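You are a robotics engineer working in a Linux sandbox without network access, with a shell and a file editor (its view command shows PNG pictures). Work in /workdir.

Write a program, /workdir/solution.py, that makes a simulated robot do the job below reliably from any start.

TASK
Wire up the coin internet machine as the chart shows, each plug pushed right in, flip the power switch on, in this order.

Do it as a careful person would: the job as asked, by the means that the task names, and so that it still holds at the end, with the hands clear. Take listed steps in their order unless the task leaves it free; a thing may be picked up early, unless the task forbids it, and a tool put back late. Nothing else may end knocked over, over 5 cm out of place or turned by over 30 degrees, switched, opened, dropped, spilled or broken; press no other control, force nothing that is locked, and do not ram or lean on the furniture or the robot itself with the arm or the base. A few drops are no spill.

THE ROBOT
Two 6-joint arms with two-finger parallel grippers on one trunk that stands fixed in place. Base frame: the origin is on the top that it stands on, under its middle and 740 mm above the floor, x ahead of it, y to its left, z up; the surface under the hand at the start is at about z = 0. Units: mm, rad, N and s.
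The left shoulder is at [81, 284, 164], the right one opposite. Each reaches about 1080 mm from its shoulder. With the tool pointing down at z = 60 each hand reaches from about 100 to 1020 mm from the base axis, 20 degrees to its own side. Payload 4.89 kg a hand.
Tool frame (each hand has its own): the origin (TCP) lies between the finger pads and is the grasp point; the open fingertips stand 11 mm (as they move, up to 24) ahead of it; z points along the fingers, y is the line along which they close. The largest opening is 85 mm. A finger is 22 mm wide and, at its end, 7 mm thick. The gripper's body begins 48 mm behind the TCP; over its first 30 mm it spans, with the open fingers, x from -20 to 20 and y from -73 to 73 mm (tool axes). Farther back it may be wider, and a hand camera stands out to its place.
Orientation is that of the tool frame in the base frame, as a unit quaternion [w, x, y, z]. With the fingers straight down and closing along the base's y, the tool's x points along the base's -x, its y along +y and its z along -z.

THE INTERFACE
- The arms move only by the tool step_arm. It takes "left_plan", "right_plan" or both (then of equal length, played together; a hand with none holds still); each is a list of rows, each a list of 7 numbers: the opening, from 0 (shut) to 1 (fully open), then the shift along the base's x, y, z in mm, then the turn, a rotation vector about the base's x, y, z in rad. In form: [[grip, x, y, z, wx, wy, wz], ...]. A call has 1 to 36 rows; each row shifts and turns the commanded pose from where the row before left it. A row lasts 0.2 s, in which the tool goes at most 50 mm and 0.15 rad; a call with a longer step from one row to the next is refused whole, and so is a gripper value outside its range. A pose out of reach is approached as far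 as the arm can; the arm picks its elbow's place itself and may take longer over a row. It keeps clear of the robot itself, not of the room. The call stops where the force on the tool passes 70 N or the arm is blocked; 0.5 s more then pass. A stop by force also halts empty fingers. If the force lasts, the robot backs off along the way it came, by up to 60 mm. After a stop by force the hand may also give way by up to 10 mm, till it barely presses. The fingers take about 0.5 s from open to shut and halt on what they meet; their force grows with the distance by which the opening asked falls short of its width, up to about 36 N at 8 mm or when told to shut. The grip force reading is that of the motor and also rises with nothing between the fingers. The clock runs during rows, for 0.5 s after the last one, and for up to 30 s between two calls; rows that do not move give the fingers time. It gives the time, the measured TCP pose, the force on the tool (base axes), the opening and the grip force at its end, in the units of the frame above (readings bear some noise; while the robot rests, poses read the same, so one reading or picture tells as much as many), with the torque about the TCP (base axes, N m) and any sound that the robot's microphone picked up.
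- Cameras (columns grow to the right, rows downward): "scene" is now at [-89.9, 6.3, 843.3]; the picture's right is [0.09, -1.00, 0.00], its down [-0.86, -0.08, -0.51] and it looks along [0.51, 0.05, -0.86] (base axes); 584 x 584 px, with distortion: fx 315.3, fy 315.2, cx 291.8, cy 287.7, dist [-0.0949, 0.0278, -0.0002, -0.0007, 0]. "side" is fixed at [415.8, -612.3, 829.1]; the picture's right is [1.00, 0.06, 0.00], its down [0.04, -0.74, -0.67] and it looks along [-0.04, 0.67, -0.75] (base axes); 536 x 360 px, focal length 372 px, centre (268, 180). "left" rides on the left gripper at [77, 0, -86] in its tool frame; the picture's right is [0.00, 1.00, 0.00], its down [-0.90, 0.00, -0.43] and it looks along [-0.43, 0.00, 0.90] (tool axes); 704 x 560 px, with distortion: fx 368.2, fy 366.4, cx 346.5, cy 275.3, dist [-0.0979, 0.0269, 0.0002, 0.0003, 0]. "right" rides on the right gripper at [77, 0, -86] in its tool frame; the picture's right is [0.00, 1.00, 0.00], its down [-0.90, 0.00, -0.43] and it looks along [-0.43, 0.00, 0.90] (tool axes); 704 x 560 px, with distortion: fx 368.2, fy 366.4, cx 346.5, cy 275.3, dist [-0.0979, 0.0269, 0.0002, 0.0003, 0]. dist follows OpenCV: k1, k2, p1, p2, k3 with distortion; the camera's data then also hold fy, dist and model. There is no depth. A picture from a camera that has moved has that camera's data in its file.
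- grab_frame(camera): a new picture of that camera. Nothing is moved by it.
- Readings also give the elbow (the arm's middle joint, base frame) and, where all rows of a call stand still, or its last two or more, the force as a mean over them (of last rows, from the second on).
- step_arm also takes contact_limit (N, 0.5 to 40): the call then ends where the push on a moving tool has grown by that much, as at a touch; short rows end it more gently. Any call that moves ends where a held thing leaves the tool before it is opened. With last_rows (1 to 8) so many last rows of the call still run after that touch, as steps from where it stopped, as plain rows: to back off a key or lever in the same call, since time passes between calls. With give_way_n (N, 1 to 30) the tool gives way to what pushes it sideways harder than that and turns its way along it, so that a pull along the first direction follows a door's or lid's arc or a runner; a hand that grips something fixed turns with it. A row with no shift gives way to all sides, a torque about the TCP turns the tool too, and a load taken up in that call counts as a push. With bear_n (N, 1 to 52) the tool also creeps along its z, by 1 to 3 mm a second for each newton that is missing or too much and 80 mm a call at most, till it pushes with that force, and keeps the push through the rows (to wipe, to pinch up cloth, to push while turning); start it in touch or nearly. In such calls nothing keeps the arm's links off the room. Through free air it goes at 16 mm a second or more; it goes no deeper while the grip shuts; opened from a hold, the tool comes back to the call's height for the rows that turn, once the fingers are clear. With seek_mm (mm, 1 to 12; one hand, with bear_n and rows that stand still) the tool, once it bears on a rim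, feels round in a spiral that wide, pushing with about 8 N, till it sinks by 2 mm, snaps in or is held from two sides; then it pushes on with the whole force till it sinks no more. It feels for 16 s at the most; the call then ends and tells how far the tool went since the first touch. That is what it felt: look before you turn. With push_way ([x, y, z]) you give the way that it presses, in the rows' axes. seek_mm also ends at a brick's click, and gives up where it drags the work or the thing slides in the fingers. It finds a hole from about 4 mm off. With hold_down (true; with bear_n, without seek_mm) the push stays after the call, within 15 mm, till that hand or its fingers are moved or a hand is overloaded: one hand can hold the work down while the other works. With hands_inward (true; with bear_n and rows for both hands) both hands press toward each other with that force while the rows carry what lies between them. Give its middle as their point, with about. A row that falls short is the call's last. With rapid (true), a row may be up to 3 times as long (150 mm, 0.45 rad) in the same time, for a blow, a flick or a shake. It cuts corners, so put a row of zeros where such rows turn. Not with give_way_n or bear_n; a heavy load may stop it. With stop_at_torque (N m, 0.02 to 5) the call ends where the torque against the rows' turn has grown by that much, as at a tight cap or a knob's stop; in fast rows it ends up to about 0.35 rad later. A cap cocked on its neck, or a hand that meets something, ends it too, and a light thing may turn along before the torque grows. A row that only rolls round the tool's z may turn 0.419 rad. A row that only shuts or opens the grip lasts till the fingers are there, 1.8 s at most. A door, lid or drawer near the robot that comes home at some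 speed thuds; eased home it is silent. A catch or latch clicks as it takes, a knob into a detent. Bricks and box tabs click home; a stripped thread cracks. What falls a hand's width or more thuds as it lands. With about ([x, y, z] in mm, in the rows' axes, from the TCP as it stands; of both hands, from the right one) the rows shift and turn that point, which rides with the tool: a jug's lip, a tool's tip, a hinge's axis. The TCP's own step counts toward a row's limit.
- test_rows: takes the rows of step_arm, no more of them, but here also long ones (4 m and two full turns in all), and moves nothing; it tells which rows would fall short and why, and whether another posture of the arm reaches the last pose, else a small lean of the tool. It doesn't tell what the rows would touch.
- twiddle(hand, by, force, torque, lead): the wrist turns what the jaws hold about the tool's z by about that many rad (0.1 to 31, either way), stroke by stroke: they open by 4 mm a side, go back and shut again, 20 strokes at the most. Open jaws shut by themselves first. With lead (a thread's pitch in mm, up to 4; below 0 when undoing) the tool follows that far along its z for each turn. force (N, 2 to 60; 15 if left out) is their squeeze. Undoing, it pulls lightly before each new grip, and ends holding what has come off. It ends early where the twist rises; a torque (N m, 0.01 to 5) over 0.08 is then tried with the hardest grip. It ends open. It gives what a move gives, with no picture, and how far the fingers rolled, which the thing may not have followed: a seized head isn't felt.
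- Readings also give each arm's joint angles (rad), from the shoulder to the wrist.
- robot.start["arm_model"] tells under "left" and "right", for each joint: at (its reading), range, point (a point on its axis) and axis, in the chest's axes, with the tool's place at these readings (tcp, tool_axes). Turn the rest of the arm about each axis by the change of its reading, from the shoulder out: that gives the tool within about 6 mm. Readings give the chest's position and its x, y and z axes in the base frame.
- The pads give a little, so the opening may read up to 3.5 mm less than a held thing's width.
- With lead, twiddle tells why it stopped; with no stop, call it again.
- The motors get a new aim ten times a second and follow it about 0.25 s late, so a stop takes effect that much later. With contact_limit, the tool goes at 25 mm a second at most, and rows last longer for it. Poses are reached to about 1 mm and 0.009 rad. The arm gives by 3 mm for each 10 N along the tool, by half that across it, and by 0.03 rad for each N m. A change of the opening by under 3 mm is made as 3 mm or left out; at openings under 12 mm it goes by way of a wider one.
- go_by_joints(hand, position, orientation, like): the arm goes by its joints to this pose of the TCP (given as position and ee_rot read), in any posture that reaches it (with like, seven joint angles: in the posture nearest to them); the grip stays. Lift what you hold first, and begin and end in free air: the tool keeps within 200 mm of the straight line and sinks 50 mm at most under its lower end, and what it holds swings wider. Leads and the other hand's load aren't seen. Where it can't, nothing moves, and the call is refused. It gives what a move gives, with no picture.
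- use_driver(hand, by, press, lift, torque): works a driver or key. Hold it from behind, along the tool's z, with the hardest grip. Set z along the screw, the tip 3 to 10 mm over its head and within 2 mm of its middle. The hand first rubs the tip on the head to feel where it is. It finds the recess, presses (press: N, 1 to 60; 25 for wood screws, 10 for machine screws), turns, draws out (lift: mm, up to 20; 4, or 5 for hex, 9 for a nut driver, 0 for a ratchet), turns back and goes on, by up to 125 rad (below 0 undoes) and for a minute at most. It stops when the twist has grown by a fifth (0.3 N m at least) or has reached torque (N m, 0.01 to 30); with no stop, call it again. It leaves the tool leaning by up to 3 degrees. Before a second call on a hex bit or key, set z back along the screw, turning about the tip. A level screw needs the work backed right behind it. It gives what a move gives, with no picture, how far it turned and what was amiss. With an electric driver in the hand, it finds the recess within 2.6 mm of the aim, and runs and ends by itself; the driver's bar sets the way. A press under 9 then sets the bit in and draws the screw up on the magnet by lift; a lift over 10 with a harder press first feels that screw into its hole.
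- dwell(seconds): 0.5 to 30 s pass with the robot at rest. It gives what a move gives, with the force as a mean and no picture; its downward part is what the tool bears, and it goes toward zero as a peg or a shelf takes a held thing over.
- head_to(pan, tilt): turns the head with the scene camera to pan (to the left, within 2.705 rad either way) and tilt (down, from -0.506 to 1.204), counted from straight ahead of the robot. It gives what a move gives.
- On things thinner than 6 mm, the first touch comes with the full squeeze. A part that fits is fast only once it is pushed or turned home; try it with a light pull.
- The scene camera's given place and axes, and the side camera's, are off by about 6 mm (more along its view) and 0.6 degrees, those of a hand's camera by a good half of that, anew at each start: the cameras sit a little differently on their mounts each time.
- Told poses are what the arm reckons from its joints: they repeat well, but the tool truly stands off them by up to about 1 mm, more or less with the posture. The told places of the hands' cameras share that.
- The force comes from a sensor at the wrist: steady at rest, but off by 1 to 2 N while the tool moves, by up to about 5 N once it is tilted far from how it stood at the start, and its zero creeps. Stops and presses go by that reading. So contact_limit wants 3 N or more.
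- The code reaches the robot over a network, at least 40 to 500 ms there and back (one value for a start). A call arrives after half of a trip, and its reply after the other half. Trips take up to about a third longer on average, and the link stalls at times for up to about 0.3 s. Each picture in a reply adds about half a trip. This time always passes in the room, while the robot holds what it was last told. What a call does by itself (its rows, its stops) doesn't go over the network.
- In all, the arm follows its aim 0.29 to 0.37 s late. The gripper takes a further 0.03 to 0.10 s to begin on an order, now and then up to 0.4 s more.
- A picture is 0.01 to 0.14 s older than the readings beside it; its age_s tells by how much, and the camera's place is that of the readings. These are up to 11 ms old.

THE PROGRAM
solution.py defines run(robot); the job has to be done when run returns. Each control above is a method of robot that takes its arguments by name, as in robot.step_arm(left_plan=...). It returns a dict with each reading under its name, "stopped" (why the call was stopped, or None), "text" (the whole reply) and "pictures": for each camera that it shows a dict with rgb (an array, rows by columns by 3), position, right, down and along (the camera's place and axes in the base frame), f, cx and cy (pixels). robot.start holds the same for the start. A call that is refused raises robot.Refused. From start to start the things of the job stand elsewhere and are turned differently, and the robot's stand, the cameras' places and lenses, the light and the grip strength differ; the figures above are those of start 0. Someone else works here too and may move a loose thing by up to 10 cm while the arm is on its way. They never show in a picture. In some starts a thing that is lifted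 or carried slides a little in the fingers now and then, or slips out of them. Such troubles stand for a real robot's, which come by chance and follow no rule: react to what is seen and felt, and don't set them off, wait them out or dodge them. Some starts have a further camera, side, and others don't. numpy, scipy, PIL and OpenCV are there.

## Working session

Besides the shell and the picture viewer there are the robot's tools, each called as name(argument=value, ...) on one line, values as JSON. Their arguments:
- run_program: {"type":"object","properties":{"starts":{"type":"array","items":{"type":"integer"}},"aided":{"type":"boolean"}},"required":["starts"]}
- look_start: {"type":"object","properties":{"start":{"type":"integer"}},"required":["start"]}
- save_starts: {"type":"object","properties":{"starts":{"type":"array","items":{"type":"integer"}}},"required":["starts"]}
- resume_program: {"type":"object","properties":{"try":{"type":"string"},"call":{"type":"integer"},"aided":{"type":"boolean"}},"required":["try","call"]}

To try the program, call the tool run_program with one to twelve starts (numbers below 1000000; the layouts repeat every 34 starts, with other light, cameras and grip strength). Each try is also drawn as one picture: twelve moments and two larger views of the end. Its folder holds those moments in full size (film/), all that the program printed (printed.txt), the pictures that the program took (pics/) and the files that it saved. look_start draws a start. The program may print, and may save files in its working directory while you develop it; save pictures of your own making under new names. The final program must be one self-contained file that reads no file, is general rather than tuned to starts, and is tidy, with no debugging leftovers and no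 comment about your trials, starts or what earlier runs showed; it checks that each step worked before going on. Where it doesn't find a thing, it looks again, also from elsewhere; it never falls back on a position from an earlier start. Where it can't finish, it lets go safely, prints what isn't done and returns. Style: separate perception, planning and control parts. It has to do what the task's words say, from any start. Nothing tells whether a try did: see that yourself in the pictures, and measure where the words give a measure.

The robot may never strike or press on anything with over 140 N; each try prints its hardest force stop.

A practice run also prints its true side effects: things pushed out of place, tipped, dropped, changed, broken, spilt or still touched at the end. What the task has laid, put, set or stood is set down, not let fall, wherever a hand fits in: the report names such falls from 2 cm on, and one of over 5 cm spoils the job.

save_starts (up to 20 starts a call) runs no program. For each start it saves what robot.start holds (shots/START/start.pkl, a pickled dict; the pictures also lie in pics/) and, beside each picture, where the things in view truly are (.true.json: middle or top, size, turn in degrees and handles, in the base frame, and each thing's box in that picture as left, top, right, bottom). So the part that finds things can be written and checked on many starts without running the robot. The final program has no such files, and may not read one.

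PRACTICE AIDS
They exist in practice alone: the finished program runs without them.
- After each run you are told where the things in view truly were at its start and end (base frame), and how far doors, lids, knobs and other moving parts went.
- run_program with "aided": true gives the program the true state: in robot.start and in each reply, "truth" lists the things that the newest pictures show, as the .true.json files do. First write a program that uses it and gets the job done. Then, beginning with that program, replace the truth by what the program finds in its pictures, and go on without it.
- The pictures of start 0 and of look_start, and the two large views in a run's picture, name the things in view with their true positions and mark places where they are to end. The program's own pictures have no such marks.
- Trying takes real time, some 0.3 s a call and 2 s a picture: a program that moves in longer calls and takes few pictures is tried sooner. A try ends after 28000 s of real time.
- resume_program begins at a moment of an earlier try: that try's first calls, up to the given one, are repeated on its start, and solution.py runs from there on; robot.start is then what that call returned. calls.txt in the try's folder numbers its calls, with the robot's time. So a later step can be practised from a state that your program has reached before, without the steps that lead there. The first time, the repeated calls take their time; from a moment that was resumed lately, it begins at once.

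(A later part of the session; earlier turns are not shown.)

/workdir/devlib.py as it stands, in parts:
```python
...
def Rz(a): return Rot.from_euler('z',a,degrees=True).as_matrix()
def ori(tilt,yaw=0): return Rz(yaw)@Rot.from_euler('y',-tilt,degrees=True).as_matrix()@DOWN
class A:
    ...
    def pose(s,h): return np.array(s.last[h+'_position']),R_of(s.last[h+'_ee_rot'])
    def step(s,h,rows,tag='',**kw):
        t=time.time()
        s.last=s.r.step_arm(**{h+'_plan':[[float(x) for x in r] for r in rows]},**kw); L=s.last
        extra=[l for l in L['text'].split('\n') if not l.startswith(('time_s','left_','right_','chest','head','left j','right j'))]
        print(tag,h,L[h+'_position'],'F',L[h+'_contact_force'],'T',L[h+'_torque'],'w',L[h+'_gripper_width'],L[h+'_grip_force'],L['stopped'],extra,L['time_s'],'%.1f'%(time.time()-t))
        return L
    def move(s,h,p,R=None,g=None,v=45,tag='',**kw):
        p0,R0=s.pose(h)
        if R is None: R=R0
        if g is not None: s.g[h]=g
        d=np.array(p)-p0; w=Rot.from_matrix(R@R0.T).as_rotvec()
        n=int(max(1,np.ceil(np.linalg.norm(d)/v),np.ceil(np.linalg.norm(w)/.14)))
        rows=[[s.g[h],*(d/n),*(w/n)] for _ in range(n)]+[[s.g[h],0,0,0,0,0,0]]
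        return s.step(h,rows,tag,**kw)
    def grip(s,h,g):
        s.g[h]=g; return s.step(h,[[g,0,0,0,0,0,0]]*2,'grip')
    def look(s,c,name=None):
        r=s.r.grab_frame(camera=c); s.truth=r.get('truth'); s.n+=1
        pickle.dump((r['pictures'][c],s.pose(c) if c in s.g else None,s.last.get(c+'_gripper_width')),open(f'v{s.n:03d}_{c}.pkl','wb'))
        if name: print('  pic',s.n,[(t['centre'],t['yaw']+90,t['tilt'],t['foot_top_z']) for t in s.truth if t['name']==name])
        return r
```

run_program(starts=[0], aided=true)

```text
start 0: the program ran to its end; ended at 185 s after 113 calls; force stops 0; side effects: none; picture: runs/004_start0/film.png
truly, at the start (base frame, mm): grey lead middle [276.0, 329.0, 3.0]; grey plug middle [389.0, 346.0, 7.0], turned -116.0 degrees; grey plug middle [331.0, 229.0, 7.0], turned -116.0 degrees; red lead middle [204.0, 242.0, 4.0]; red plug middle [287.0, 322.0, 7.0], turned -83.0 degrees; red plug middle [303.0, 183.0, 7.0], turned -83.0 degrees; yellow lead middle [234.0, 67.0, 3.0]; yellow plug middle [373.0, 176.0, 7.0], turned -106.0 degrees; yellow plug middle [307.0, -54.0, 7.0], turned -106.0 degrees; green lead middle [240.0, -209.0, 3.0]; green plug middle [335.0, -111.0, 7.0], turned -88.0 degrees; green plug middle [341.0, -301.0, 7.0], turned -88.0 degrees; power switch middle [463.0, -7.0, 100.0], turned to -25.0 degrees (shut -25.0, open 25.0); wiring chart middle [667.0, 67.0, 163.0], turned -89.0 degrees
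truly, at the end (base frame, mm): grey lead middle [321.0, 291.0, 23.0]; grey plug middle [416.0, 340.0, 40.0], turned -90.0 degrees; grey plug middle [411.0, 240.0, 40.0], turned -90.0 degrees; red lead middle [318.0, 115.0, 29.0]; red plug middle [408.0, 186.0, 42.0], turned -92.0 degrees; red plug middle [409.0, 41.0, 40.0], turned -92.0 degrees; yellow lead middle [254.0, 37.0, 11.0]; yellow plug middle [415.0, 130.0, 40.0], turned -90.0 degrees; yellow plug middle [307.0, -55.0, 7.0], turned -99.0 degrees; green lead middle [240.0, -209.0, 3.0]; green plug middle [335.0, -111.0, 7.0], turned -88.0 degrees; green plug middle [341.0, -301.0, 7.0], turned -88.0 degrees; power switch middle [463.0, -7.0, 100.0], turned to -25.0 degrees (shut -25.0, open 25.0); wiring chart middle [667.0, 67.0, 163.0], turned -89.0 degrees
truly, parts that move: power switch turns from -25 (shut) to 25 (open) degrees: -25 at the start, -25 to -25 on the way, -25 at the end
 0.0 None [] 155.2 0.7
  pic 34 [([302.0, 287.0, 7.0], 62.0, 89, [0.0, 15.0]), ([409.0, 41.0, 41.0], -2.0, 89, [33.0, 48.0])]
 left [299.0, 279.0, 28.5] F [-1.5, -0.7, 5.0] T [-0.08, 0.06, 0.02] w 33.2 0.6 None [] 157.4 1.7
grip left [298.5, 279.5, 29.2] F [-3.1, 1.8, 7.2] T [0.0, 0.09, -0.03] w 16.0 36.1 None [] 159.0 3.0
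  pic 35 [([302.0, 286.0, 8.0], 62.0, 88, [0.0, 16.0]), ([409.0, 41.0, 41.0], -2.0, 89, [33.0, 48.0])]
inhand [-2.3  0.4 23.6]
 left [288.7, 279.8, 72.4] F [0.0, 0.2, 0.1] T [-0.04, -0.03, -0.02] w 16.0 35.4 None [] 161.2 4.2
 left [376.8, 182.8, 70.9] F [-0.2, -0.2, 0.6] T [0.03, -0.05, 0.01] w 16.0 35.6 None [] 164.0 3.4
 left [390.2, 183.3, 60.0] F [0.2, -0.8, 0.6] T [0.1, 0.01, 0.04] w 16.0 35.6 None [] 165.6 1.7
  pic 36 [([397.0, 183.0, 39.0], 0.0, 88, [31.0, 47.0]), ([409.0, 41.0, 40.0], -2.0, 89, [33.0, 48.0])]
touch left [397.5, 184.5, 61.8] F [-0.7, 4.3, 3.2] T [0.2, -0.03, 0.18] w 16.0 35.6 stopped in row 6 (left hand): the force on the tool changed by as much as was asked; the commanded pose now lies on the row's line, as far along as the tool got ["stopped in row 6 (left hand): the force on the tool changed by as much as was asked; the commanded pose now lies on the row's line, as far along as the tool got"] 168.1 3.7
  pic 37 [([405.0, 185.0, 41.0], 0.0, 88, [33.0, 48.0]), ([409.0, 41.0, 40.0], -2.0, 89, [33.0, 48.0])]
seek left [405.2, 188.5, 65.8] F [-1.0, -0.1, 0.1] T [0.06, 0.05, 0.01] w 16.0 35.5 stopped in row 5 (left hand): it sank and bears again, or is held from two sides; the commanded pose is now the measured one ['the left tool went since the first touch: [6.8, 4.0, 3.9]', 'stopped in row 5 (left hand): it sank and bears again, or is held from two sides; the commanded pose is now the measured one'] 174.9 8.8
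  pic 38 [([409.0, 187.0, 44.0], -3.0, 80, [32.0, 55.0]), ([409.0, 41.0, 40.0], -2.0, 89, [33.0, 48.0])]
bear left [410.9, 187.9, 64.7] F [-38.8, 0.0, 6.4] T [0.05, 0.72, -0.06] w 16.0 35.7 None [] 177.9 3.8
  pic 39 [([409.0, 186.0, 44.0], -3.0, 80, [32.0, 55.0]), ([409.0, 41.0, 40.0], -2.0, 89, [33.0, 48.0])]
grip left [410.9, 187.9, 64.6] F [0.0, -0.4, -0.3] T [0.06, -0.01, 0.0] w 32.8 0.0 None [] 180.8 2.9
 left [407.8, 188.6, 116.1] F [0.7, -0.1, -0.6] T [0.03, 0.07, -0.02] w 32.8 0.0 None [] 182.3 1.0
  pic 40 [([408.0, 186.0, 42.0], -2.0, 86, [32.0, 51.0]), ([409.0, 41.0, 40.0], -2.0, 89, [33.0, 48.0])]
 left [371.3, 187.5, 154.0] F [1.1, -0.4, -0.2] T [0.08, 0.13, -0.01] w 32.8 0.2 None [] 184.3 1.1
```

```bash
cd /workdir; d=$(ls -d runs/* | tail -1); grep -v '^ left' $d/printed.txt | cut -c1-330
```

```text
 right [329.5, -200.2, 45.6] F [0.0, 0.1, 1.3] T [-0.03, 0.0, 0.02] w 0.0 26.3 None [] 3.1 1.9
table right [329.6, -200.0, 24.0] F [-0.3, 0.1, 1.0] T [-0.03, -0.06, 0.01] w 0.0 26.1 stopped in row 13 (right hand): the force on the tool changed by as much as was asked; the commanded pose now lies on the row's line, as far along as the tool got ["stopped in row 13 (right hand): the force on the tool changed by as much as wa
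 right [329.8, -200.2, 45.3] F [-0.2, -0.5, 0.7] T [0.06, -0.04, -0.02] w 16.8 0.1 None [] 7.9 1.1
table right [329.5, -200.1, 24.5] F [0.2, 0.0, 1.4] T [-0.02, 0.01, 0.01] w 16.8 0.1 stopped in row 13 (right hand): the force on the tool changed by as much as was asked; the commanded pose now lies on the row's line, as far along as the tool got ["stopped in row 13 (right hand): the force on the tool changed by as much as was 
 right [330.2, -199.9, 44.8] F [0.3, -0.5, 0.0] T [0.08, 0.04, -0.02] w 32.0 0.0 None [] 12.7 0.8
table right [330.1, -200.4, 23.5] F [0.1, -0.2, 1.7] T [0.03, -0.04, 0.01] w 32.0 0.0 stopped in row 13 (right hand): the force on the tool changed by as much as was asked; the commanded pose now lies on the row's line, as far along as the tool got ["stopped in row 13 (right hand): the force on the tool changed by as much as was
 right [330.0, -300.0, 199.6] F [-0.5, 0.2, 0.3] T [-0.04, -0.06, -0.02] w 32.0 0.0 None [] 18.3 1.3
  pic 2 [([389.0, 346.0, 7.0], -26.0, 90, [0.0, 14.0]), ([331.0, 229.0, 7.0], -26.0, 90, [0.0, 14.0])]
grip left [380.2, 350.5, 27.0] F [1.0, -0.3, 0.5] T [0.08, 0.11, 0.02] w 16.0 35.7 None [] 26.7 1.6
  pic 3 [([389.0, 346.0, 7.0], -26.0, 90, [0.0, 14.0]), ([331.0, 229.0, 7.0], -26.0, 90, [0.0, 14.0])]
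inhand [-2.5 -0.2 21.4]
  pic 4 [([397.0, 340.0, 39.0], 0.0, 90, [32.0, 46.0]), ([331.0, 229.0, 7.0], -26.0, 90, [0.0, 14.0])]
touch left [396.4, 339.9, 60.1] F [1.6, -0.5, 0.1] T [0.04, -0.05, 0.01] w 16.0 35.9 stopped in row 7 (left hand): the force on the tool changed by as much as was asked; the commanded pose now lies on the row's line, as far along as the tool got ["stopped in row 7 (left hand): the force on the tool changed by as much as was aske
  pic 5 [([406.0, 340.0, 40.0], 0.0, 90, [33.0, 47.0]), ([331.0, 229.0, 7.0], -26.0, 90, [0.0, 14.0])]
seek left [404.5, 339.6, 61.6] F [-0.4, -0.1, -0.9] T [0.05, -0.03, 0.03] w 16.0 36.0 stopped in row 5 (left hand): it sank and bears again, or is held from two sides; the commanded pose is now the measured one ['the left tool went since the first touch: [7.2, -0.4, 1.3]', 'stopped in row 5 (left hand): it sank and bears again, 
  pic 6 [([412.0, 340.0, 41.0], 1.0, 88, [33.0, 49.0]), ([331.0, 229.0, 7.0], -25.0, 90, [0.0, 14.0])]
bear left [412.5, 339.8, 59.8] F [-38.5, 1.1, 4.7] T [0.04, 0.8, -0.15] w 16.0 36.2 None ['heard: snap'] 42.5 4.3
  pic 7 [([416.0, 340.0, 40.0], 0.0, 90, [33.0, 47.0]), ([331.0, 229.0, 7.0], -24.0, 90, [0.0, 14.0])]
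grip left [412.5, 339.8, 59.8] F [0.6, -0.1, 0.1] T [0.0, 0.05, 0.0] w 32.8 0.0 None [] 45.4 2.6
  pic 8 [([416.0, 340.0, 40.0], 0.0, 90, [33.0, 47.0]), ([331.0, 229.0, 7.0], -24.0, 90, [0.0, 14.0])]
  pic 10 [([416.0, 340.0, 40.0], 0.0, 90, [33.0, 47.0]), ([331.0, 229.0, 7.0], -24.0, 90, [0.0, 14.0])]
grip left [319.6, 234.1, 37.3] F [0.3, -1.0, 0.3] T [0.15, 0.01, 0.05] w 16.0 35.6 None [] 56.7 1.7
  pic 11 [([416.0, 340.0, 40.0], 0.0, 90, [33.0, 47.0]), ([330.0, 229.0, 7.0], -23.0, 90, [0.0, 14.0])]
inhand [-2.2  0.1 32. ]
  pic 12 [([416.0, 340.0, 40.0], 0.0, 90, [33.0, 47.0]), ([396.0, 242.0, 42.0], 0.0, 90, [35.0, 49.0])]
touch left [390.9, 241.2, 71.6] F [0.2, -0.8, 0.4] T [0.11, 0.02, 0.04] w 16.0 35.8 stopped in row 6 (left hand): the force on the tool changed by as much as was asked; the commanded pose now lies on the row's line, as far along as the tool got ["stopped in row 6 (left hand): the force on the tool changed by as much as was asked
  pic 13 [([416.0, 340.0, 40.0], 0.0, 90, [33.0, 47.0]), ([402.0, 241.0, 41.0], 0.0, 89, [34.0, 48.0])]
seek left [403.5, 240.6, 72.0] F [-1.1, 0.3, -0.6] T [-0.02, 0.0, -0.01] w 16.0 35.7 stopped in row 5 (left hand): it sank and bears again, or is held from two sides; the commanded pose is now the measured one ['the left tool went since the first touch: [9.8, -0.1, 0.4]', 'stopped in row 5 (left hand): it sank and bears again, o
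  pic 14 [([416.0, 340.0, 40.0], 0.0, 90, [33.0, 47.0]), ([410.0, 240.0, 42.0], 0.0, 86, [33.0, 50.0])]
bear left [415.9, 240.4, 70.3] F [-43.9, 0.4, 6.5] T [0.0, 0.76, -0.04] w 16.0 36.5 None [] 75.3 4.1
  pic 15 [([416.0, 340.0, 40.0], 0.0, 90, [33.0, 47.0]), ([411.0, 240.0, 41.0], 0.0, 87, [33.0, 50.0])]
grip left [415.9, 240.4, 70.3] F [0.2, 0.0, 0.2] T [-0.02, 0.02, 0.0] w 32.8 0.0 None [] 78.2 2.8
  pic 16 [([416.0, 340.0, 40.0], 0.0, 90, [33.0, 47.0]), ([411.0, 240.0, 40.0], 0.0, 90, [33.0, 47.0])]
  pic 18 [([373.0, 176.0, 7.0], -16.0, 90, [0.0, 14.0]), ([307.0, -54.0, 7.0], -16.0, 90, [0.0, 14.0])]
grip left [363.5, 179.0, 26.7] F [1.0, 0.0, 1.0] T [0.07, 0.08, 0.03] w 16.0 36.1 None [] 89.4 1.7
  pic 19 [([373.0, 176.0, 7.0], -16.0, 90, [0.0, 14.0]), ([307.0, -54.0, 7.0], -16.0, 90, [0.0, 14.0])]
inhand [-3.1 -0.3 21.2]
  pic 20 [([398.0, 131.0, 40.0], 0.0, 90, [33.0, 47.0]), ([307.0, -55.0, 7.0], -11.0, 90, [0.0, 14.0])]
touch left [395.1, 130.0, 59.6] F [1.2, -1.2, 0.1] T [0.07, 0.06, 0.0] w 16.0 36.0 stopped in row 6 (left hand): the force on the tool changed by as much as was asked; the commanded pose now lies on the row's line, as far along as the tool got ["stopped in row 6 (left hand): the force on the tool changed by as much as was asked;
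  pic 21 [([405.0, 130.0, 40.0], 0.0, 90, [33.0, 47.0]), ([307.0, -55.0, 7.0], -10.0, 90, [0.0, 14.0])]
seek left [405.4, 129.6, 61.7] F [-0.7, -2.0, 0.0] T [0.01, -0.03, -0.02] w 16.0 35.9 stopped in row 5 (left hand): it sank and bears again, or is held from two sides; the commanded pose is now the measured one ['the left tool went since the first touch: [9.5, -0.6, 1.9]', 'stopped in row 5 (left hand): it sank and bears again, 
  pic 22 [([411.0, 130.0, 41.0], 0.0, 87, [33.0, 50.0]), ([307.0, -55.0, 7.0], -10.0, 90, [0.0, 14.0])]
bear left [412.8, 129.4, 59.9] F [-38.8, 0.1, 4.0] T [-0.05, 0.79, -0.04] w 16.0 35.6 None ['heard: snap'] 109.1 4.4
  pic 23 [([416.0, 130.0, 40.0], 0.0, 90, [33.0, 47.0]), ([307.0, -55.0, 7.0], -9.0, 90, [0.0, 14.0])]
grip left [412.8, 129.4, 59.8] F [0.1, 0.1, 0.3] T [-0.03, 0.01, 0.01] w 32.8 0.1 None [] 111.5 1.9
  pic 24 [([415.0, 130.0, 40.0], 0.0, 90, [33.0, 47.0]), ([307.0, -55.0, 7.0], -9.0, 90, [0.0, 14.0])]
  pic 26 [([293.0, 314.0, 7.0], 6.0, 90, [0.0, 14.0]), ([303.0, 183.0, 7.0], 7.0, 90, [0.0, 14.0])]
grip left [294.2, 181.8, 28.1] F [0.3, -0.6, 1.4] T [0.06, 0.01, 0.04] w 16.0 35.6 None [] 122.6 2.8
  pic 27 [([301.0, 304.0, 7.0], 1.0, 90, [0.0, 14.0]), ([303.0, 183.0, 7.0], 8.0, 90, [0.0, 14.0])]
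inhand [-3.1  0.2 22.7]
  pic 28 [([302.0, 290.0, 7.0], 59.0, 89, [0.0, 14.0]), ([399.0, 40.0, 40.0], 0.0, 90, [33.0, 47.0])]
touch left [396.7, 39.7, 61.2] F [-0.3, -0.1, 0.4] T [0.03, -0.03, 0.01] w 16.0 35.5 stopped in row 6 (left hand): the force on the tool changed by as much as was asked; the commanded pose now lies on the row's line, as far along as the tool got ["stopped in row 6 (left hand): the force on the tool changed by as much as was aske
  pic 29 [([302.0, 288.0, 7.0], 62.0, 89, [0.0, 15.0]), ([406.0, 40.0, 40.0], 0.0, 90, [33.0, 47.0])]
seek left [403.8, 40.4, 65.5] F [-1.3, -0.2, 0.0] T [0.05, -0.03, 0.0] w 16.0 35.6 stopped in row 5 (left hand): it sank and bears again, or is held from two sides; the commanded pose is now the measured one ['the left tool went since the first touch: [6.8, 0.6, 4.2]', 'stopped in row 5 (left hand): it sank and bears again, or i
  pic 30 [([302.0, 287.0, 7.0], 62.0, 89, [0.0, 15.0]), ([410.0, 41.0, 43.0], -2.0, 81, [32.0, 54.0])]
bear left [409.3, 40.3, 64.8] F [-38.6, -0.5, 6.2] T [-0.02, 0.79, 0.04] w 16.0 35.7 None [] 143.7 2.7
  pic 31 [([302.0, 287.0, 7.0], 62.0, 89, [0.0, 15.0]), ([410.0, 41.0, 43.0], -2.0, 81, [32.0, 54.0])]
grip left [409.5, 40.3, 64.7] F [0.1, -0.2, 0.3] T [0.01, 0.0, 0.0] w 32.8 0.1 None [] 146.6 2.1
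  pic 32 [([302.0, 287.0, 7.0], 62.0, 89, [0.0, 15.0]), ([409.0, 41.0, 41.0], -2.0, 89, [33.0, 48.0])]
  pic 34 [([302.0, 287.0, 7.0], 62.0, 89, [0.0, 15.0]), ([409.0, 41.0, 41.0], -2.0, 89, [33.0, 48.0])]
grip left [298.5, 279.5, 29.2] F [-3.1, 1.8, 7.2] T [0.0, 0.09, -0.03] w 16.0 36.1 None [] 159.0 3.0
  pic 35 [([302.0, 286.0, 8.0], 62.0, 88, [0.0, 16.0]), ([409.0, 41.0, 41.0], -2.0, 89, [33.0, 48.0])]
inhand [-2.3  0.4 23.6]
  pic 36 [([397.0, 183.0, 39.0], 0.0, 88, [31.0, 47.0]), ([409.0, 41.0, 40.0], -2.0, 89, [33.0, 48.0])]
touch left [397.5, 184.5, 61.8] F [-0.7, 4.3, 3.2] T [0.2, -0.03, 0.18] w 16.0 35.6 stopped in row 6 (left hand): the force on the tool changed by as much as was asked; the commanded pose now lies on the row's line, as far along as the tool got ["stopped in row 6 (left hand): the force on the tool changed by as much as was asked
  pic 37 [([405.0, 185.0, 41.0], 0.0, 88, [33.0, 48.0]), ([409.0, 41.0, 40.0], -2.0, 89, [33.0, 48.0])]
seek left [405.2, 188.5, 65.8] F [-1.0, -0.1, 0.1] T [0.06, 0.05, 0.01] w 16.0 35.5 stopped in row 5 (left hand): it sank and bears again, or is held from two sides; the commanded pose is now the measured one ['the left tool went since the first touch: [6.8, 4.0, 3.9]', 'stopped in row 5 (left hand): it sank and bears again, or 
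  pic 38 [([409.0, 187.0, 44.0], -3.0, 80, [32.0, 55.0]), ([409.0, 41.0, 40.0], -2.0, 89, [33.0, 48.0])]
bear left [410.9, 187.9, 64.7] F [-38.8, 0.0, 6.4] T [0.05, 0.72, -0.06] w 16.0 35.7 None [] 177.9 3.8
  pic 39 [([409.0, 186.0, 44.0], -3.0, 80, [32.0, 55.0]), ([409.0, 41.0, 40.0], -2.0, 89, [33.0, 48.0])]
grip left [410.9, 187.9, 64.6] F [0.0, -0.4, -0.3] T [0.06, -0.01, 0.0] w 32.8 0.0 None [] 180.8 2.9
  pic 40 [([408.0, 186.0, 42.0], -2.0, 86, [32.0, 51.0]), ([409.0, 41.0, 40.0], -2.0, 89, [33.0, 48.0])]
```

```bash
cd /workdir; sed -i "s/L\['stopped'\],extra,/(L['stopped'] or '')[:60],[e[:70] for e in extra if not e.startswith('stopped')],/; s/        print(tag,h,/        if tag or L['stopped']: print(tag,h,/" devlib.py
cat > solution.py <<'E'
import sys; sys.path.insert(0,'/workdir')
from devlib import *
PIN={'grey':14,'red':10,'green':10,'yellow':13}
def fine(a,h,p,R):
    for i in range(4):
        q,_=a.pose(h)
        if np.abs(q-p).max()<.25: break
        a.move(h,p,R)
    print('fine',i,a.pose(h)[0]-p)
def plug_in(a,h,col,side,ys,tilt=15,off=(0,0)):
    print('=====',col,off,tilt)
    a.look('scene'); P=sorted([t for t in a.truth if t['name']==col+' plug'],key=lambda t:-t['centre'][1])[side]
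    yaw=P['yaw']+90; u=Rz(yaw)[:,0]; body=np.array(P['centre'])+u*(10-PIN[col])/2
    R=ori(tilt,yaw); tipc=body-2*u; tipc[2]=1+11*np.sin(np.radians(tilt))
    p=tipc-R[:,2]*24
    a.move(h,[p[0]-10,p[1],130],R,g=.33)
    a.move(h,p-R[:,2]*20,R)
    a.move(h,p,R,v=10); a.grip(h,0); a.look(h,col+' plug')
    p,R=a.pose(h); inh=R.T@(body-p); inh[1]=0; print('inhand',inh)
    a.move(h,p+[-10,0,45],R,v=20)
    R=ori(tilt,0); tgt=np.array([428-14-PIN[col]-2,ys+off[0],40+off[1]])-R@inh
    a.move(h,tgt+[-15,0,10],R,v=25); a.move(h,tgt,R,v=10); fine(a,h,tgt,R); a.look(h,col+' plug')
    for i in range(14):
        L=a.step(h,[[0,1,0,0,0,0,0]]*2+[[0]*7]*2,'push%d'%(2*i))
        if 'snap' in L['text'] or L[h+'_contact_force'][0]<-50: break
    a.look(h,col+' plug')
    a.grip(h,.33); p,R=a.pose(h); a.move(h,p+[-15,0,50]); a.look(h,col+' plug')
    a.move(h,p+[-40,0,90])
def run(robot):
    a=A(robot)
    a.move('right',[400,-400,300])
    plug_in(a,'left','grey',0,290)
    plug_in(a,'left','grey',1,190,off=(1,1))
    plug_in(a,'left','red',0,135)
    plug_in(a,'left','red',1,-10,off=(-1,-1))
    plug_in(a,'left','yellow',0,80,off=(0,1))
    a.move('left',[400,400,300])
    plug_in(a,'right','yellow',1,-210,off=(1.5,0))
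    plug_in(a,'right','green',0,-65,off=(0,2))
    plug_in(a,'right','green',1,-320,tilt=5)
    a.look('scene')
E
```

```text
(no output)
```

run_program(starts=[8], aided=true)

```text
start 8: the program ran to its end; ended at 305 s after 232 calls; force stops 0; side effects: none; picture: runs/005_start8/film.png
truly, at the start (base frame, mm): grey lead middle [281.0, 323.0, 3.0]; grey plug middle [346.0, 411.0, 7.0], turned -68.0 degrees; grey plug middle [394.0, 291.0, 7.0], turned -68.0 degrees; red lead middle [244.0, 168.0, 3.0]; red plug middle [316.0, 259.0, 7.0], turned -76.0 degrees; red plug middle [351.0, 123.0, 7.0], turned -76.0 degrees; yellow lead middle [260.0, -71.0, 3.0]; yellow plug middle [353.0, 57.0, 7.0], turned -85.0 degrees; yellow plug middle [373.0, -182.0, 7.0], turned -85.0 degrees; green lead middle [241.0, -368.0, 3.0]; green plug middle [323.0, -259.0, 7.0], turned -81.0 degrees; green plug middle [352.0, -447.0, 7.0], turned -81.0 degrees; power switch middle [463.0, -57.0, 100.0], turned to -25.0 degrees (shut -25.0, open 25.0); wiring chart middle [669.0, 76.0, 163.0], turned -88.0 degrees
truly, at the end (base frame, mm): grey lead middle [295.0, 205.0, 17.0]; grey plug middle [321.0, 321.0, 7.0], turned -37.0 degrees; grey plug middle [415.0, 190.0, 40.0], turned -89.0 degrees; red lead middle [327.0, 80.0, 26.0]; red plug middle [413.0, 135.0, 40.0], turned -92.0 degrees; red plug middle [413.0, -10.0, 40.0], turned -90.0 degrees; yellow lead middle [312.0, -52.0, 10.0]; yellow plug middle [415.0, 80.0, 40.0], turned -89.0 degrees; yellow plug middle [400.0, -208.0, 7.0], turned -109.0 degrees; green lead middle [271.0, -295.0, 12.0]; green plug middle [322.0, -255.0, 7.0], turned -109.0 degrees; green plug middle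 [412.0, -320.0, 40.0], turned -90.0 degrees; power switch middle [463.0, -57.0, 100.0], turned to -25.0 degrees (shut -25.0, open 25.0)
truly, parts that move: power switch turns from -25 (shut) to 25 (open) degrees: -25 at the start, -25 to -25 on the way, -25 at the end
-65.1, 104.1] F [-0.4, -0.3, 1.3] T [0.06, 0.0, 0.02] w 0.0 25.7  [] 256.0 1.1
push12 right [401.3, -64.9, 104.1] F [-0.2, -0.3, 1.0] T [0.05, 0.01, 0.02] w 0.0 25.8  [] 257.6 1.3
push14 right [403.5, -65.0, 103.9] F [0.0, -0.5, 0.9] T [0.09, 0.02, 0.04] w 0.0 25.6  [] 259.2 1.1
push16 right [405.1, -65.1, 104.0] F [-0.1, -0.3, 0.9] T [0.08, 0.02, 0.03] w 0.0 26.2  [] 260.8 1.0
push18 right [407.1, -65.0, 104.1] F [-0.3, -0.2, 1.3] T [0.04, 0.0, 0.02] w 0.0 25.6  [] 262.4 1.1
push20 right [409.2, -65.2, 104.1] F [-0.2, 0.0, 1.8] T [0.03, 0.05, 0.0] w 0.0 25.9  [] 264.0 1.1
push22 right [411.1, -65.0, 104.0] F [-0.1, 0.5, 0.9] T [-0.04, 0.02, 0.0] w 0.0 26.1  [] 265.6 1.1
push24 right [413.4, -65.0, 103.8] F [0.1, 0.2, 0.9] T [0.01, 0.05, 0.02] w 0.0 25.6  [] 267.2 1.1
push26 right [415.4, -65.3, 104.0] F [-0.2, 0.1, 0.9] T [0.01, 0.01, 0.02] w 0.0 26.0  [] 268.8 1.1
  pic 34 [([323.0, -259.0, 7.0], 9.0, 90, [0.0, 14.0]), ([352.0, -447.0, 7.0], 9.0, 90, [0.0, 14.0])]
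grip right [415.4, -65.3, 103.9] F [0.0, 0.0, 1.2] T [0.05, 0.05, 0.02] w 27.9 0.0  [] 270.4 0.9
  pic 35 [([323.0, -259.0, 7.0], 9.0, 90, [0.0, 14.0]), ([352.0, -447.0, 7.0], 9.0, 90, [0.0, 14.0])]
===== green (0, 0) 5
grip right [348.4, -447.2, 25.6] F [-0.2, -0.1, 0.8] T [0.04, -0.03, 0.02] w 16.1 31.6  [] 280.9 1.3
  pic 37 [([323.0, -259.0, 7.0], 9.0, 90, [0.0, 14.0]), ([352.0, -447.0, 7.0], 9.0, 90, [0.0, 14.0])]
inhand [-2.   0.  18.8]
fine 3 [0.2 0.1 0.2]
  pic 38 [([322.0, -256.0, 7.0], -17.0, 90, [0.0, 14.0]), ([402.0, -320.0, 41.0], 0.0, 90, [33.0, 48.0])]
push0 right [400.3, -320.2, 58.6] F [-1.8, -0.9, -0.9] T [-0.03, 0.01, 0.01] w 16.1 32.0  [] 291.7 2.0
push2 right [402.2, -319.9, 58.3] F [-3.6, -4.0, 0.3] T [-0.05, 0.04, -0.07] w 16.1 32.0  [] 293.3 2.1
push4 right [403.0, -319.9, 58.5] F [-4.7, -4.3, 1.0] T [-0.05, 0.06, -0.09] w 16.1 32.0  [] 294.9 1.7
push6 right [404.6, -319.8, 58.5] F [-8.1, -4.6, 2.3] T [-0.03, 0.07, -0.1] w 16.1 31.6  [] 296.5 1.8
push8 right [405.6, -320.1, 58.5] F [-12.8, -4.7, 3.0] T [-0.04, 0.04, -0.1] w 16.1 31.7  [] 298.1 2.1
push10 right [408.6, -320.0, 58.6] F [-10.6, -4.4, 2.5] T [-0.08, -0.01, -0.07] w 16.1 31.7  ['heard: snap'] 299.7 1.9
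  pic 39 [([322.0, -255.0, 7.0], -19.0, 90, [0.0, 14.0]), ([412.0, -320.0, 40.0], 0.0, 90, [33.0, 47.0])]
grip right [408.5, -320.0, 58.6] F [-0.8, -0.2, 1.2] T [0.05, -0.08, 0.04] w 27.9 0.0  [] 301.7 1.7
  pic 40 [([322.0, -255.0, 7.0], -19.0, 90, [0.0, 14.0]), ([412.0, -320.0, 40.0], 0.0, 90, [33.0, 47.0])]
```

```bash
cd /workdir; d=$(ls -d runs/* | tail -1); cat $d/printed.txt | sed 's/ left / /; s/ right / /; s/ w [0-9.]* [0-9.]*//; s/\[\] [0-9. ]*$//' | cut -c1-150
```

```text
===== grey (0, 0) 15
grip [328.7, 406.2, 94.9] F [0.2, -0.6, -0.9] T [0.1, -0.02, 0.04]  
  pic 2 [([346.0, 411.0, 7.0], 22.0, 90, [0.0, 14.0]), ([394.0, 291.0, 7.0], 22.0, 90, [0.0, 14.0])]
inhand [ 7.5  0.  89. ]
fine 3 [0.6 0.1 0. ]
  pic 3 [([346.0, 411.0, 7.0], 22.0, 90, [0.0, 14.0]), ([394.0, 291.0, 7.0], 22.0, 90, [0.0, 14.0])]
push0 [384.4, 289.8, 127.7] F [-0.1, -0.1, -1.0] T [0.0, -0.06, 0.0]  
push2 [386.5, 290.0, 127.7] F [-0.2, -0.4, -1.0] T [0.05, -0.07, 0.04]  
push4 [388.4, 290.2, 127.6] F [-0.8, -0.5, -1.0] T [0.06, -0.17, 0.04]  
push6 [390.8, 289.9, 127.8] F [-0.4, -0.2, -0.8] T [0.02, -0.1, 0.01]  
push8 [392.6, 289.7, 127.4] F [-0.4, -0.2, -0.9] T [0.03, -0.11, 0.01]  
push10 [394.4, 290.0, 127.5] F [-0.5, -0.2, -0.9] T [0.02, -0.11, 0.0]  
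push12 [396.7, 289.7, 127.4] F [-0.7, 0.3, -0.7] T [-0.04, -0.13, -0.01]  
push14 [398.6, 289.8, 127.3] F [-0.3, -0.2, -0.6] T [0.03, -0.09, 0.0]  
push16 [400.9, 289.7, 127.3] F [-0.2, -0.3, -0.5] T [0.03, -0.07, 0.01]  
push18 [402.7, 289.7, 127.1] F [-0.2, -0.5, -0.7] T [0.07, -0.09, 0.02]  
push20 [404.9, 289.9, 127.3] F [-0.1, 0.0, -1.0] T [0.01, -0.06, 0.01]  
push22 [406.9, 289.8, 127.4] F [-0.1, -0.3, -0.9] T [0.04, -0.06, 0.02]  
push24 [408.6, 289.9, 127.4] F [-0.6, -0.3, -1.3] T [0.05, -0.13, 0.01]  
push26 [410.8, 289.5, 127.3] F [-0.3, -0.3, -1.2] T [0.02, -0.09, 0.01]  
  pic 4 [([346.0, 411.0, 7.0], 22.0, 90, [0.0, 14.0]), ([394.0, 291.0, 7.0], 22.0, 90, [0.0, 14.0])]
grip [410.8, 289.6, 127.3] F [-0.3, -0.2, -1.1] T [0.03, -0.09, 0.01]  
  pic 5 [([346.0, 411.0, 7.0], 22.0, 90, [0.0, 14.0]), ([394.0, 291.0, 7.0], 22.0, 90, [0.0, 14.0])]
===== grey (1, 1) 15
grip [384.8, 286.7, 26.6] F [-0.1, -0.8, 0.0] T [0.12, -0.03, 0.04]  
  pic 7 [([346.0, 411.0, 7.0], 22.0, 90, [0.0, 14.0]), ([394.0, 290.0, 7.0], 22.0, 90, [0.0, 14.0])]
inhand [-2.9  0.  21. ]
fine 2 [-0.1  0.   0. ]
  pic 8 [([348.0, 408.0, 7.0], 42.0, 90, [0.0, 14.0]), ([400.0, 191.0, 41.0], 0.0, 90, [34.0, 48.0])]
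push0 [391.2, 191.2, 61.3] F [-0.7, 0.0, -0.4] T [0.01, -0.11, 0.01]  
push2 [392.7, 191.1, 60.8] F [-3.1, -1.3, -1.3] T [0.05, -0.04, -0.02]  
push4 [393.8, 190.5, 59.6] F [-4.5, -1.9, -3.0] T [-0.03, 0.08, -0.08]  
push6 [395.7, 190.2, 59.7] F [-3.9, -4.8, -3.0] T [-0.07, 0.12, -0.16]  
push8 [398.2, 190.1, 59.8] F [-4.4, -4.3, -2.9] T [-0.04, 0.03, -0.13]  
push10 [399.5, 189.9, 59.7] F [-5.2, -4.0, -2.6] T [-0.05, 0.1, -0.12]  
push12 [400.9, 190.0, 59.7] F [-9.8, -3.6, -1.9] T [-0.04, 0.18, -0.12]  
push14 [401.7, 190.0, 59.6] F [-12.9, -3.6, -1.2] T [0.03, 0.17, -0.08]  
push16 [402.6, 190.1, 59.8] F [-16.2, -3.4, -0.4] T [0.02, 0.21, -0.07]  
push18 [406.0, 190.2, 59.7] F [-12.7, -2.3, -1.3] T [-0.15, 0.09, -0.1]  ['heard: snap'] 76.2 2.5
  pic 9 [([349.0, 408.0, 7.0], 45.0, 90, [0.0, 14.0]), ([415.0, 190.0, 40.0], 0.0, 90, [33.0, 47.0])]
grip [406.0, 190.2, 59.7] F [-0.7, 0.5, -1.0] T [-0.08, -0.14, -0.01]  
  pic 10 [([349.0, 408.0, 7.0], 45.0, 90, [0.0, 14.0]), ([415.0, 190.0, 40.0], 0.0, 90, [33.0, 47.0])]
===== red (0, 0) 15
grip [305.9, 256.2, 37.1] F [-0.5, -0.6, -0.7] T [0.09, -0.12, 0.04]  
  pic 12 [([316.0, 259.0, 7.0], 14.0, 90, [0.0, 14.0]), ([351.0, 123.0, 7.0], 14.0, 90, [0.0, 14.0])]
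inhand [-2.5  0.  31.8]
fine 3 [0.5 0.2 0.3]
  pic 13 [([402.0, 135.0, 40.0], -1.0, 92, [32.0, 48.0]), ([351.0, 121.0, 7.0], 29.0, 90, [0.0, 14.0])]
push0 [393.5, 135.2, 70.0] F [-0.5, 0.1, -1.4] T [0.0, -0.11, 0.0]  
push2 [394.8, 135.1, 70.2] F [-3.6, 0.2, -0.6] T [0.0, 0.0, -0.01]  
push4 [396.1, 135.2, 70.2] F [-6.1, 0.1, 0.0] T [0.05, 0.09, 0.02]  
push6 [396.7, 135.1, 70.3] F [-9.3, 0.0, 1.0] T [0.07, 0.19, 0.02]  
push8 [398.0, 135.3, 70.1] F [-11.8, 0.7, 2.2] T [-0.05, 0.26, -0.01]  
push10 [398.5, 135.3, 70.2] F [-14.7, 0.6, 2.7] T [-0.01, 0.3, -0.01]  
push12 [399.4, 135.1, 70.6] F [-19.5, 1.0, 3.6] T [-0.01, 0.36, -0.02]  
push14 [402.8, 135.0, 71.0] F [-14.2, 0.4, 2.8] T [0.03, 0.19, 0.01]  ['heard: snap'] 110.4 2.2
  pic 14 [([413.0, 135.0, 40.0], -1.0, 89, [33.0, 48.0]), ([351.0, 121.0, 7.0], 31.0, 90, [0.0, 14.0])]
grip [402.7, 135.1, 71.0] F [-0.4, -0.3, -0.8] T [0.04, -0.09, 0.0]  
  pic 15 [([413.0, 135.0, 40.0], -1.0, 90, [33.0, 47.0]), ([351.0, 121.0, 7.0], 31.0, 90, [0.0, 14.0])]
===== red (-1, -1) 15
grip [344.4, 116.2, 26.9] F [0.0, -0.8, -0.4] T [0.1, -0.03, 0.04]  
  pic 17 [([413.0, 135.0, 40.0], -1.0, 90, [33.0, 47.0]), ([351.0, 120.0, 7.0], 31.0, 90, [0.0, 14.0])]
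inhand [-2.7  0.  21.3]
fine 3 [-0.6 -0.6  0.1]
  pic 18 [([413.0, 135.0, 40.0], -1.0, 90, [33.0, 47.0]), ([401.0, -11.0, 39.0], 0.0, 90, [32.0, 46.0])]
push0 [395.9, -10.6, 59.0] F [-0.6, -0.3, -1.2] T [0.07, -0.14, -0.01]  
push2 [397.2, -10.5, 59.5] F [-2.9, 1.0, 1.5] T [0.11, -0.09, 0.05]  
push4 [398.4, -10.7, 59.6] F [-5.0, 0.8, 0.2] T [0.09, -0.08, 0.03]  
push6 [399.3, -10.7, 59.9] F [-7.6, 1.2, 0.2] T [0.09, 0.04, 0.04]  
push8 [400.7, -10.8, 59.8] F [-11.1, 4.5, 2.5] T [0.2, -0.05, 0.16]  
push10 [401.5, -10.6, 60.0] F [-15.5, 2.6, 3.2] T [0.13, -0.01, 0.1]  
push12 [402.2, -10.4, 59.9] F [-18.6, 2.7, 4.0] T [0.07, 0.06, 0.08]  
push14 [405.9, -10.8, 60.0] F [-13.2, 5.5, 3.4] T [0.04, 0.06, 0.1]  ['heard: snap'] 145.5 2.3
  pic 19 [([413.0, 135.0, 40.0], -2.0, 90, [33.0, 47.0]), ([413.0, -10.0, 40.0], 0.0, 90, [33.0, 47.0])]
grip [405.9, -10.8, 59.9] F [-0.3, 0.3, -1.0] T [-0.06, -0.09, -0.01]  
  pic 20 [([413.0, 135.0, 40.0], -2.0, 90, [33.0, 47.0]), ([413.0, -10.0, 40.0], 0.0, 90, [33.0, 47.0])]
===== yellow (0, 1) 15
grip [343.5, 56.4, 26.6] F [-0.3, -0.2, -0.4] T [0.03, -0.07, 0.03]  
  pic 22 [([353.0, 57.0, 7.0], 5.0, 90, [0.0, 14.0]), ([373.0, -182.0, 7.0], 5.0, 90, [0.0, 14.0])]
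inhand [-2.6  0.  21. ]
fine 3 [ 0.1 -0.2 -0.5]
  pic 23 [([401.0, 80.0, 41.0], 0.0, 90, [33.0, 48.0]), ([373.0, -182.0, 7.0], -2.0, 90, [0.0, 14.0])]
push0 [393.3, 79.9, 60.0] F [-0.3, 0.4, -1.0] T [-0.07, -0.09, -0.02]  
push2 [395.1, 79.8, 59.8] F [-2.7, 0.0, -1.9] T [-0.02, -0.14, 0.0]  
push4 [396.0, 79.6, 60.0] F [-4.5, -0.4, -3.1] T [0.01, -0.07, 0.0]  
push6 [396.9, 79.6, 60.1] F [-8.1, 0.2, -2.3] T [-0.06, -0.02, -0.01]  
push8 [399.1, 79.8, 59.8] F [-5.7, 0.0, -2.5] T [-0.03, -0.03, -0.01]  
push10 [400.1, 79.8, 60.1] F [-10.6, 0.1, -1.1] T [-0.01, 0.04, 0.01]  
push12 [400.6, 79.7, 60.2] F [-14.4, 0.4, -0.2] T [-0.05, 0.07, 0.01]  
push14 [401.8, 79.6, 59.7] F [-16.8, 0.4, 2.1] T [0.0, 0.07, 0.03]  
push16 [401.9, 79.6, 59.9] F [-22.8, 1.4, 3.9] T [-0.03, 0.15, 0.03]  
push18 [406.2, 79.8, 60.0] F [-16.3, 0.2, 1.4] T [0.04, 0.18, -0.02]  ['heard: snap'] 182.2 2.7
  pic 24 [([415.0, 80.0, 40.0], 0.0, 89, [33.0, 48.0]), ([373.0, -182.0, 7.0], -4.0, 90, [0.0, 14.0])]
grip [406.1, 79.8, 59.9] F [0.0, -0.2, -0.6] T [0.03, -0.04, 0.01]  
  pic 25 [([415.0, 80.0, 40.0], 0.0, 89, [33.0, 48.0]), ([373.0, -182.0, 7.0], -4.0, 90, [0.0, 14.0])]
===== yellow (1.5, 0) 15
grip [363.1, -180.8, 26.6] F [0.3, -0.3, 1.7] T [0.1, 0.1, 0.02]  
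  pic 27 [([415.0, 80.0, 40.0], 0.0, 89, [33.0, 48.0]), ([373.0, -181.0, 7.0], -4.0, 90, [0.0, 14.0])]
inhand [-3.   0.  21.1]
fine 0 [-0.   0.1  0.2]
  pic 28 [([415.0, 80.0, 40.0], 0.0, 89, [33.0, 48.0]), ([401.0, -208.0, 40.0], 0.0, 90, [33.0, 47.0])]
push0 [392.3, -208.6, 59.5] F [-1.8, 0.2, 1.1] T [-0.01, 0.17, 0.03]  
push2 [392.4, -208.6, 59.7] F [-9.9, -0.4, 3.5] T [0.01, 0.21, 0.05]  
push4 [392.5, -208.7, 59.8] F [-16.8, -0.7, 5.3] T [0.0, 0.25, 0.07]  
push6 [392.6, -208.7, 59.8] F [-19.9, -1.4, 5.7] T [0.05, 0.3, 0.09]  
push8 [392.6, -209.1, 59.7] F [-26.3, -1.7, 6.9] T [0.01, 0.37, 0.1]  
push10 [392.9, -209.3, 59.2] F [-31.2, -1.0, 6.6] T [0.02, 0.51, 0.16]  
push12 [393.5, -209.3, 58.9] F [-37.2, -0.2, 6.7] T [0.02, 0.63, 0.22]  
push14 [395.0, -209.4, 58.0] F [-37.5, -0.3, 5.3] T [0.05, 0.67, 0.23]  
push16 [396.9, -209.1, 57.6] F [-38.4, -0.4, 3.8] T [0.11, 0.74, 0.27]  
push18 [398.9, -209.1, 56.7] F [-38.4, 0.2, 3.3] T [0.04, 0.69, 0.23]  
push20 [400.4, -209.1, 56.4] F [-38.5, 0.6, 1.8] T [0.0, 0.75, 0.21]  
push22 [402.5, -209.2, 56.0] F [-38.4, 0.5, 0.4] T [0.07, 0.81, 0.26]  
push24 [404.7, -209.0, 56.0] F [-38.6, 0.4, -0.7] T [0.07, 0.75, 0.26]  
push26 [406.6, -209.3, 55.5] F [-38.3, 0.6, -0.6] T [0.05, 0.75, 0.25]  
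  pic 29 [([415.0, 80.0, 40.0], 1.0, 89, [33.0, 47.0]), ([403.0, -209.0, 36.0], 2.0, 97, [26.0, 46.0])]
grip [406.5, -209.3, 55.5] F [0.1, -0.4, 1.2] T [0.09, 0.04, 0.03]  
  pic 30 [([415.0, 80.0, 40.0], 1.0, 89, [33.0, 47.0]), ([400.0, -208.0, 7.0], -19.0, 90, [0.0, 14.0])]
===== green (0, 2) 15
grip [308.0, -260.4, 69.0] F [0.7, 0.2, 1.6] T [0.01, 0.15, 0.01]  
  pic 32 [([323.0, -259.0, 7.0], 9.0, 90, [0.0, 14.0]), ([352.0, -447.0, 7.0], 9.0, 90, [0.0, 14.0])]
inhand [ 1.4  0.  63.8]
fine 3 [0.4 0.  0.2]
  pic 33 [([323.0, -259.0, 7.0], 9.0, 90, [0.0, 14.0]), ([352.0, -447.0, 7.0], 9.0, 90, [0.0, 14.0])]
push0 [389.3, -64.9, 103.9] F [0.3, -0.1, 1.5] T [0.05, 0.1, 0.02]  
push2 [391.2, -65.0, 104.1] F [0.0, -0.1, 1.8] T [0.05, 0.06, 0.0]  
push4 [393.3, -65.0, 104.1] F [0.0, 0.1, 1.8] T [0.02, 0.07, 0.03]  
push6 [395.4, -64.9, 104.0] F [-0.4, 0.1, 1.5] T [0.02, 0.01, 0.02]  
push8 [397.1, -64.9, 104.1] F [-0.6, -0.4, 1.2] T [0.07, -0.02, 0.02]  
push10 [399.2, -65.1, 104.1] F [-0.4, -0.3, 1.3] T [0.06, 0.0, 0.02]  
push12 [401.3, -64.9, 104.1] F [-0.2, -0.3, 1.0] T [0.05, 0.01, 0.02]  
push14 [403.5, -65.0, 103.9] F [0.0, -0.5, 0.9] T [0.09, 0.02, 0.04]  
push16 [405.1, -65.1, 104.0] F [-0.1, -0.3, 0.9] T [0.08, 0.02, 0.03]  
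push18 [407.1, -65.0, 104.1] F [-0.3, -0.2, 1.3] T [0.04, 0.0, 0.02]  
push20 [409.2, -65.2, 104.1] F [-0.2, 0.0, 1.8] T [0.03, 0.05, 0.0]  
push22 [411.1, -65.0, 104.0] F [-0.1, 0.5, 0.9] T [-0.04, 0.02, 0.0]  
push24 [413.4, -65.0, 103.8] F [0.1, 0.2, 0.9] T [0.01, 0.05, 0.02]  
push26 [415.4, -65.3, 104.0] F [-0.2, 0.1, 0.9] T [0.01, 0.01, 0.02]  
  pic 34 [([323.0, -259.0, 7.0], 9.0, 90, [0.0, 14.0]), ([352.0, -447.0, 7.0], 9.0, 90, [0.0, 14.0])]
grip [415.4, -65.3, 103.9] F [0.0, 0.0, 1.2] T [0.05, 0.05, 0.02]  
  pic 35 [([323.0, -259.0, 7.0], 9.0, 90, [0.0, 14.0]), ([352.0, -447.0, 7.0], 9.0, 90, [0.0, 14.0])]
===== green (0, 0) 5
grip [348.4, -447.2, 25.6] F [-0.2, -0.1, 0.8] T [0.04, -0.03, 0.02]  
  pic 37 [([323.0, -259.0, 7.0], 9.0, 90, [0.0, 14.0]), ([352.0, -447.0, 7.0], 9.0, 90, [0.0, 14.0])]
inhand [-2.   0.  18.8]
fine 3 [0.2 0.1 0.2]
  pic 38 [([322.0, -256.0, 7.0], -17.0, 90, [0.0, 14.0]), ([402.0, -320.0, 41.0], 0.0, 90, [33.0, 48.0])]
push0 [400.3, -320.2, 58.6] F [-1.8, -0.9, -0.9] T [-0.03, 0.01, 0.01]  
push2 [402.2, -319.9, 58.3] F [-3.6, -4.0, 0.3] T [-0.05, 0.04, -0.07]  
push4 [403.0, -319.9, 58.5] F [-4.7, -4.3, 1.0] T [-0.05, 0.06, -0.09]  
push6 [404.6, -319.8, 58.5] F [-8.1, -4.6, 2.3] T [-0.03, 0.07, -0.1]  
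push8 [405.6, -320.1, 58.5] F [-12.8, -4.7, 3.0] T [-0.04, 0.04, -0.1]  
push10 [408.6, -320.0, 58.6] F [-10.6, -4.4, 2.5] T [-0.08, -0.01, -0.07]  ['heard: snap'] 299.7 1.9
  pic 39 [([322.0, -255.0, 7.0], -19.0, 90, [0.0, 14.0]), ([412.0, -320.0, 40.0], 0.0, 90, [33.0, 47.0])]
grip [408.5, -320.0, 58.6] F [-0.8, -0.2, 1.2] T [0.05, -0.08, 0.04]  
  pic 40 [([322.0, -255.0, 7.0], -19.0, 90, [0.0, 14.0]), ([412.0, -320.0, 40.0], 0.0, 90, [33.0, 47.0])]
```

```bash
cd /workdir; cat > solution.py <<'E'
import sys; sys.path.insert(0,'/workdir')
from devlib import *
def test(a,h,poses):
    p0,R0=a.pose(h); rows=[]
    for p,R in poses:
        rows.append([.3,*(np.array(p)-p0),*Rot.from_matrix(R@R0.T).as_rotvec()]); p0,R0=np.array(p),R
    r=a.r.test_rows(**{h+'_plan':[[float(x) for x in q] for q in rows]})
    print(h,poses[-1][0],{k:v for k,v in r.items() if k not in('truth','pictures')})
def run(robot):
    a=A(robot)
    a.move('right',[420,-520,350],tag='park')
    for p,t,y in [((328,406),15,22),((328,406),0,22),((290,406),0,0),((260,420),0,38),((260,420),-15,38),((201,311),0,21),((150,-280),15,-34),((201,-366),15,-36),((400,-320),15,0),((300,-500),15,0),((150,0),15,0),((200,0),15,0),((200,150),15,0),((300,100),15,120),((300,100),15,-120)]:
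        test(a,'left',[([*p,150],ori(t,y)),([*p,27],ori(t,y))])
    L=a.move('left',[328,406,130],ori(15,22),tag='a');L=a.move('left',[328,406,50],ori(15,22),tag='a');print(L['text'])
    a.move('left',[400,300,200],ori(0))
    L=a.move('left',[201,-366,80],ori(15,-36),tag='a');print(L['left_joint angles'])
    a.look('side');a.look('scene')
    L=a.move('left',[400,-320,100],ori(15,0),tag='a');print(L['left_joint angles'])
    a.move('left',[420,520,350],ori(0),tag='park')
    L=a.move('right',[201,311,80],ori(15,21),tag='a');print(L['right_joint angles'])
    a.look('side');a.look('scene')
    L=a.move('right',[260,420,80],ori(15,38),tag='a');print(L['right_joint angles'])
    L=a.move('right',[370,290,100],ori(15,0),tag='a');print(L['right_joint angles'])
    a.move('right',[420,-520,350],ori(0),tag='park')
    a.look('scene')
E
```

```text
(no output)
```

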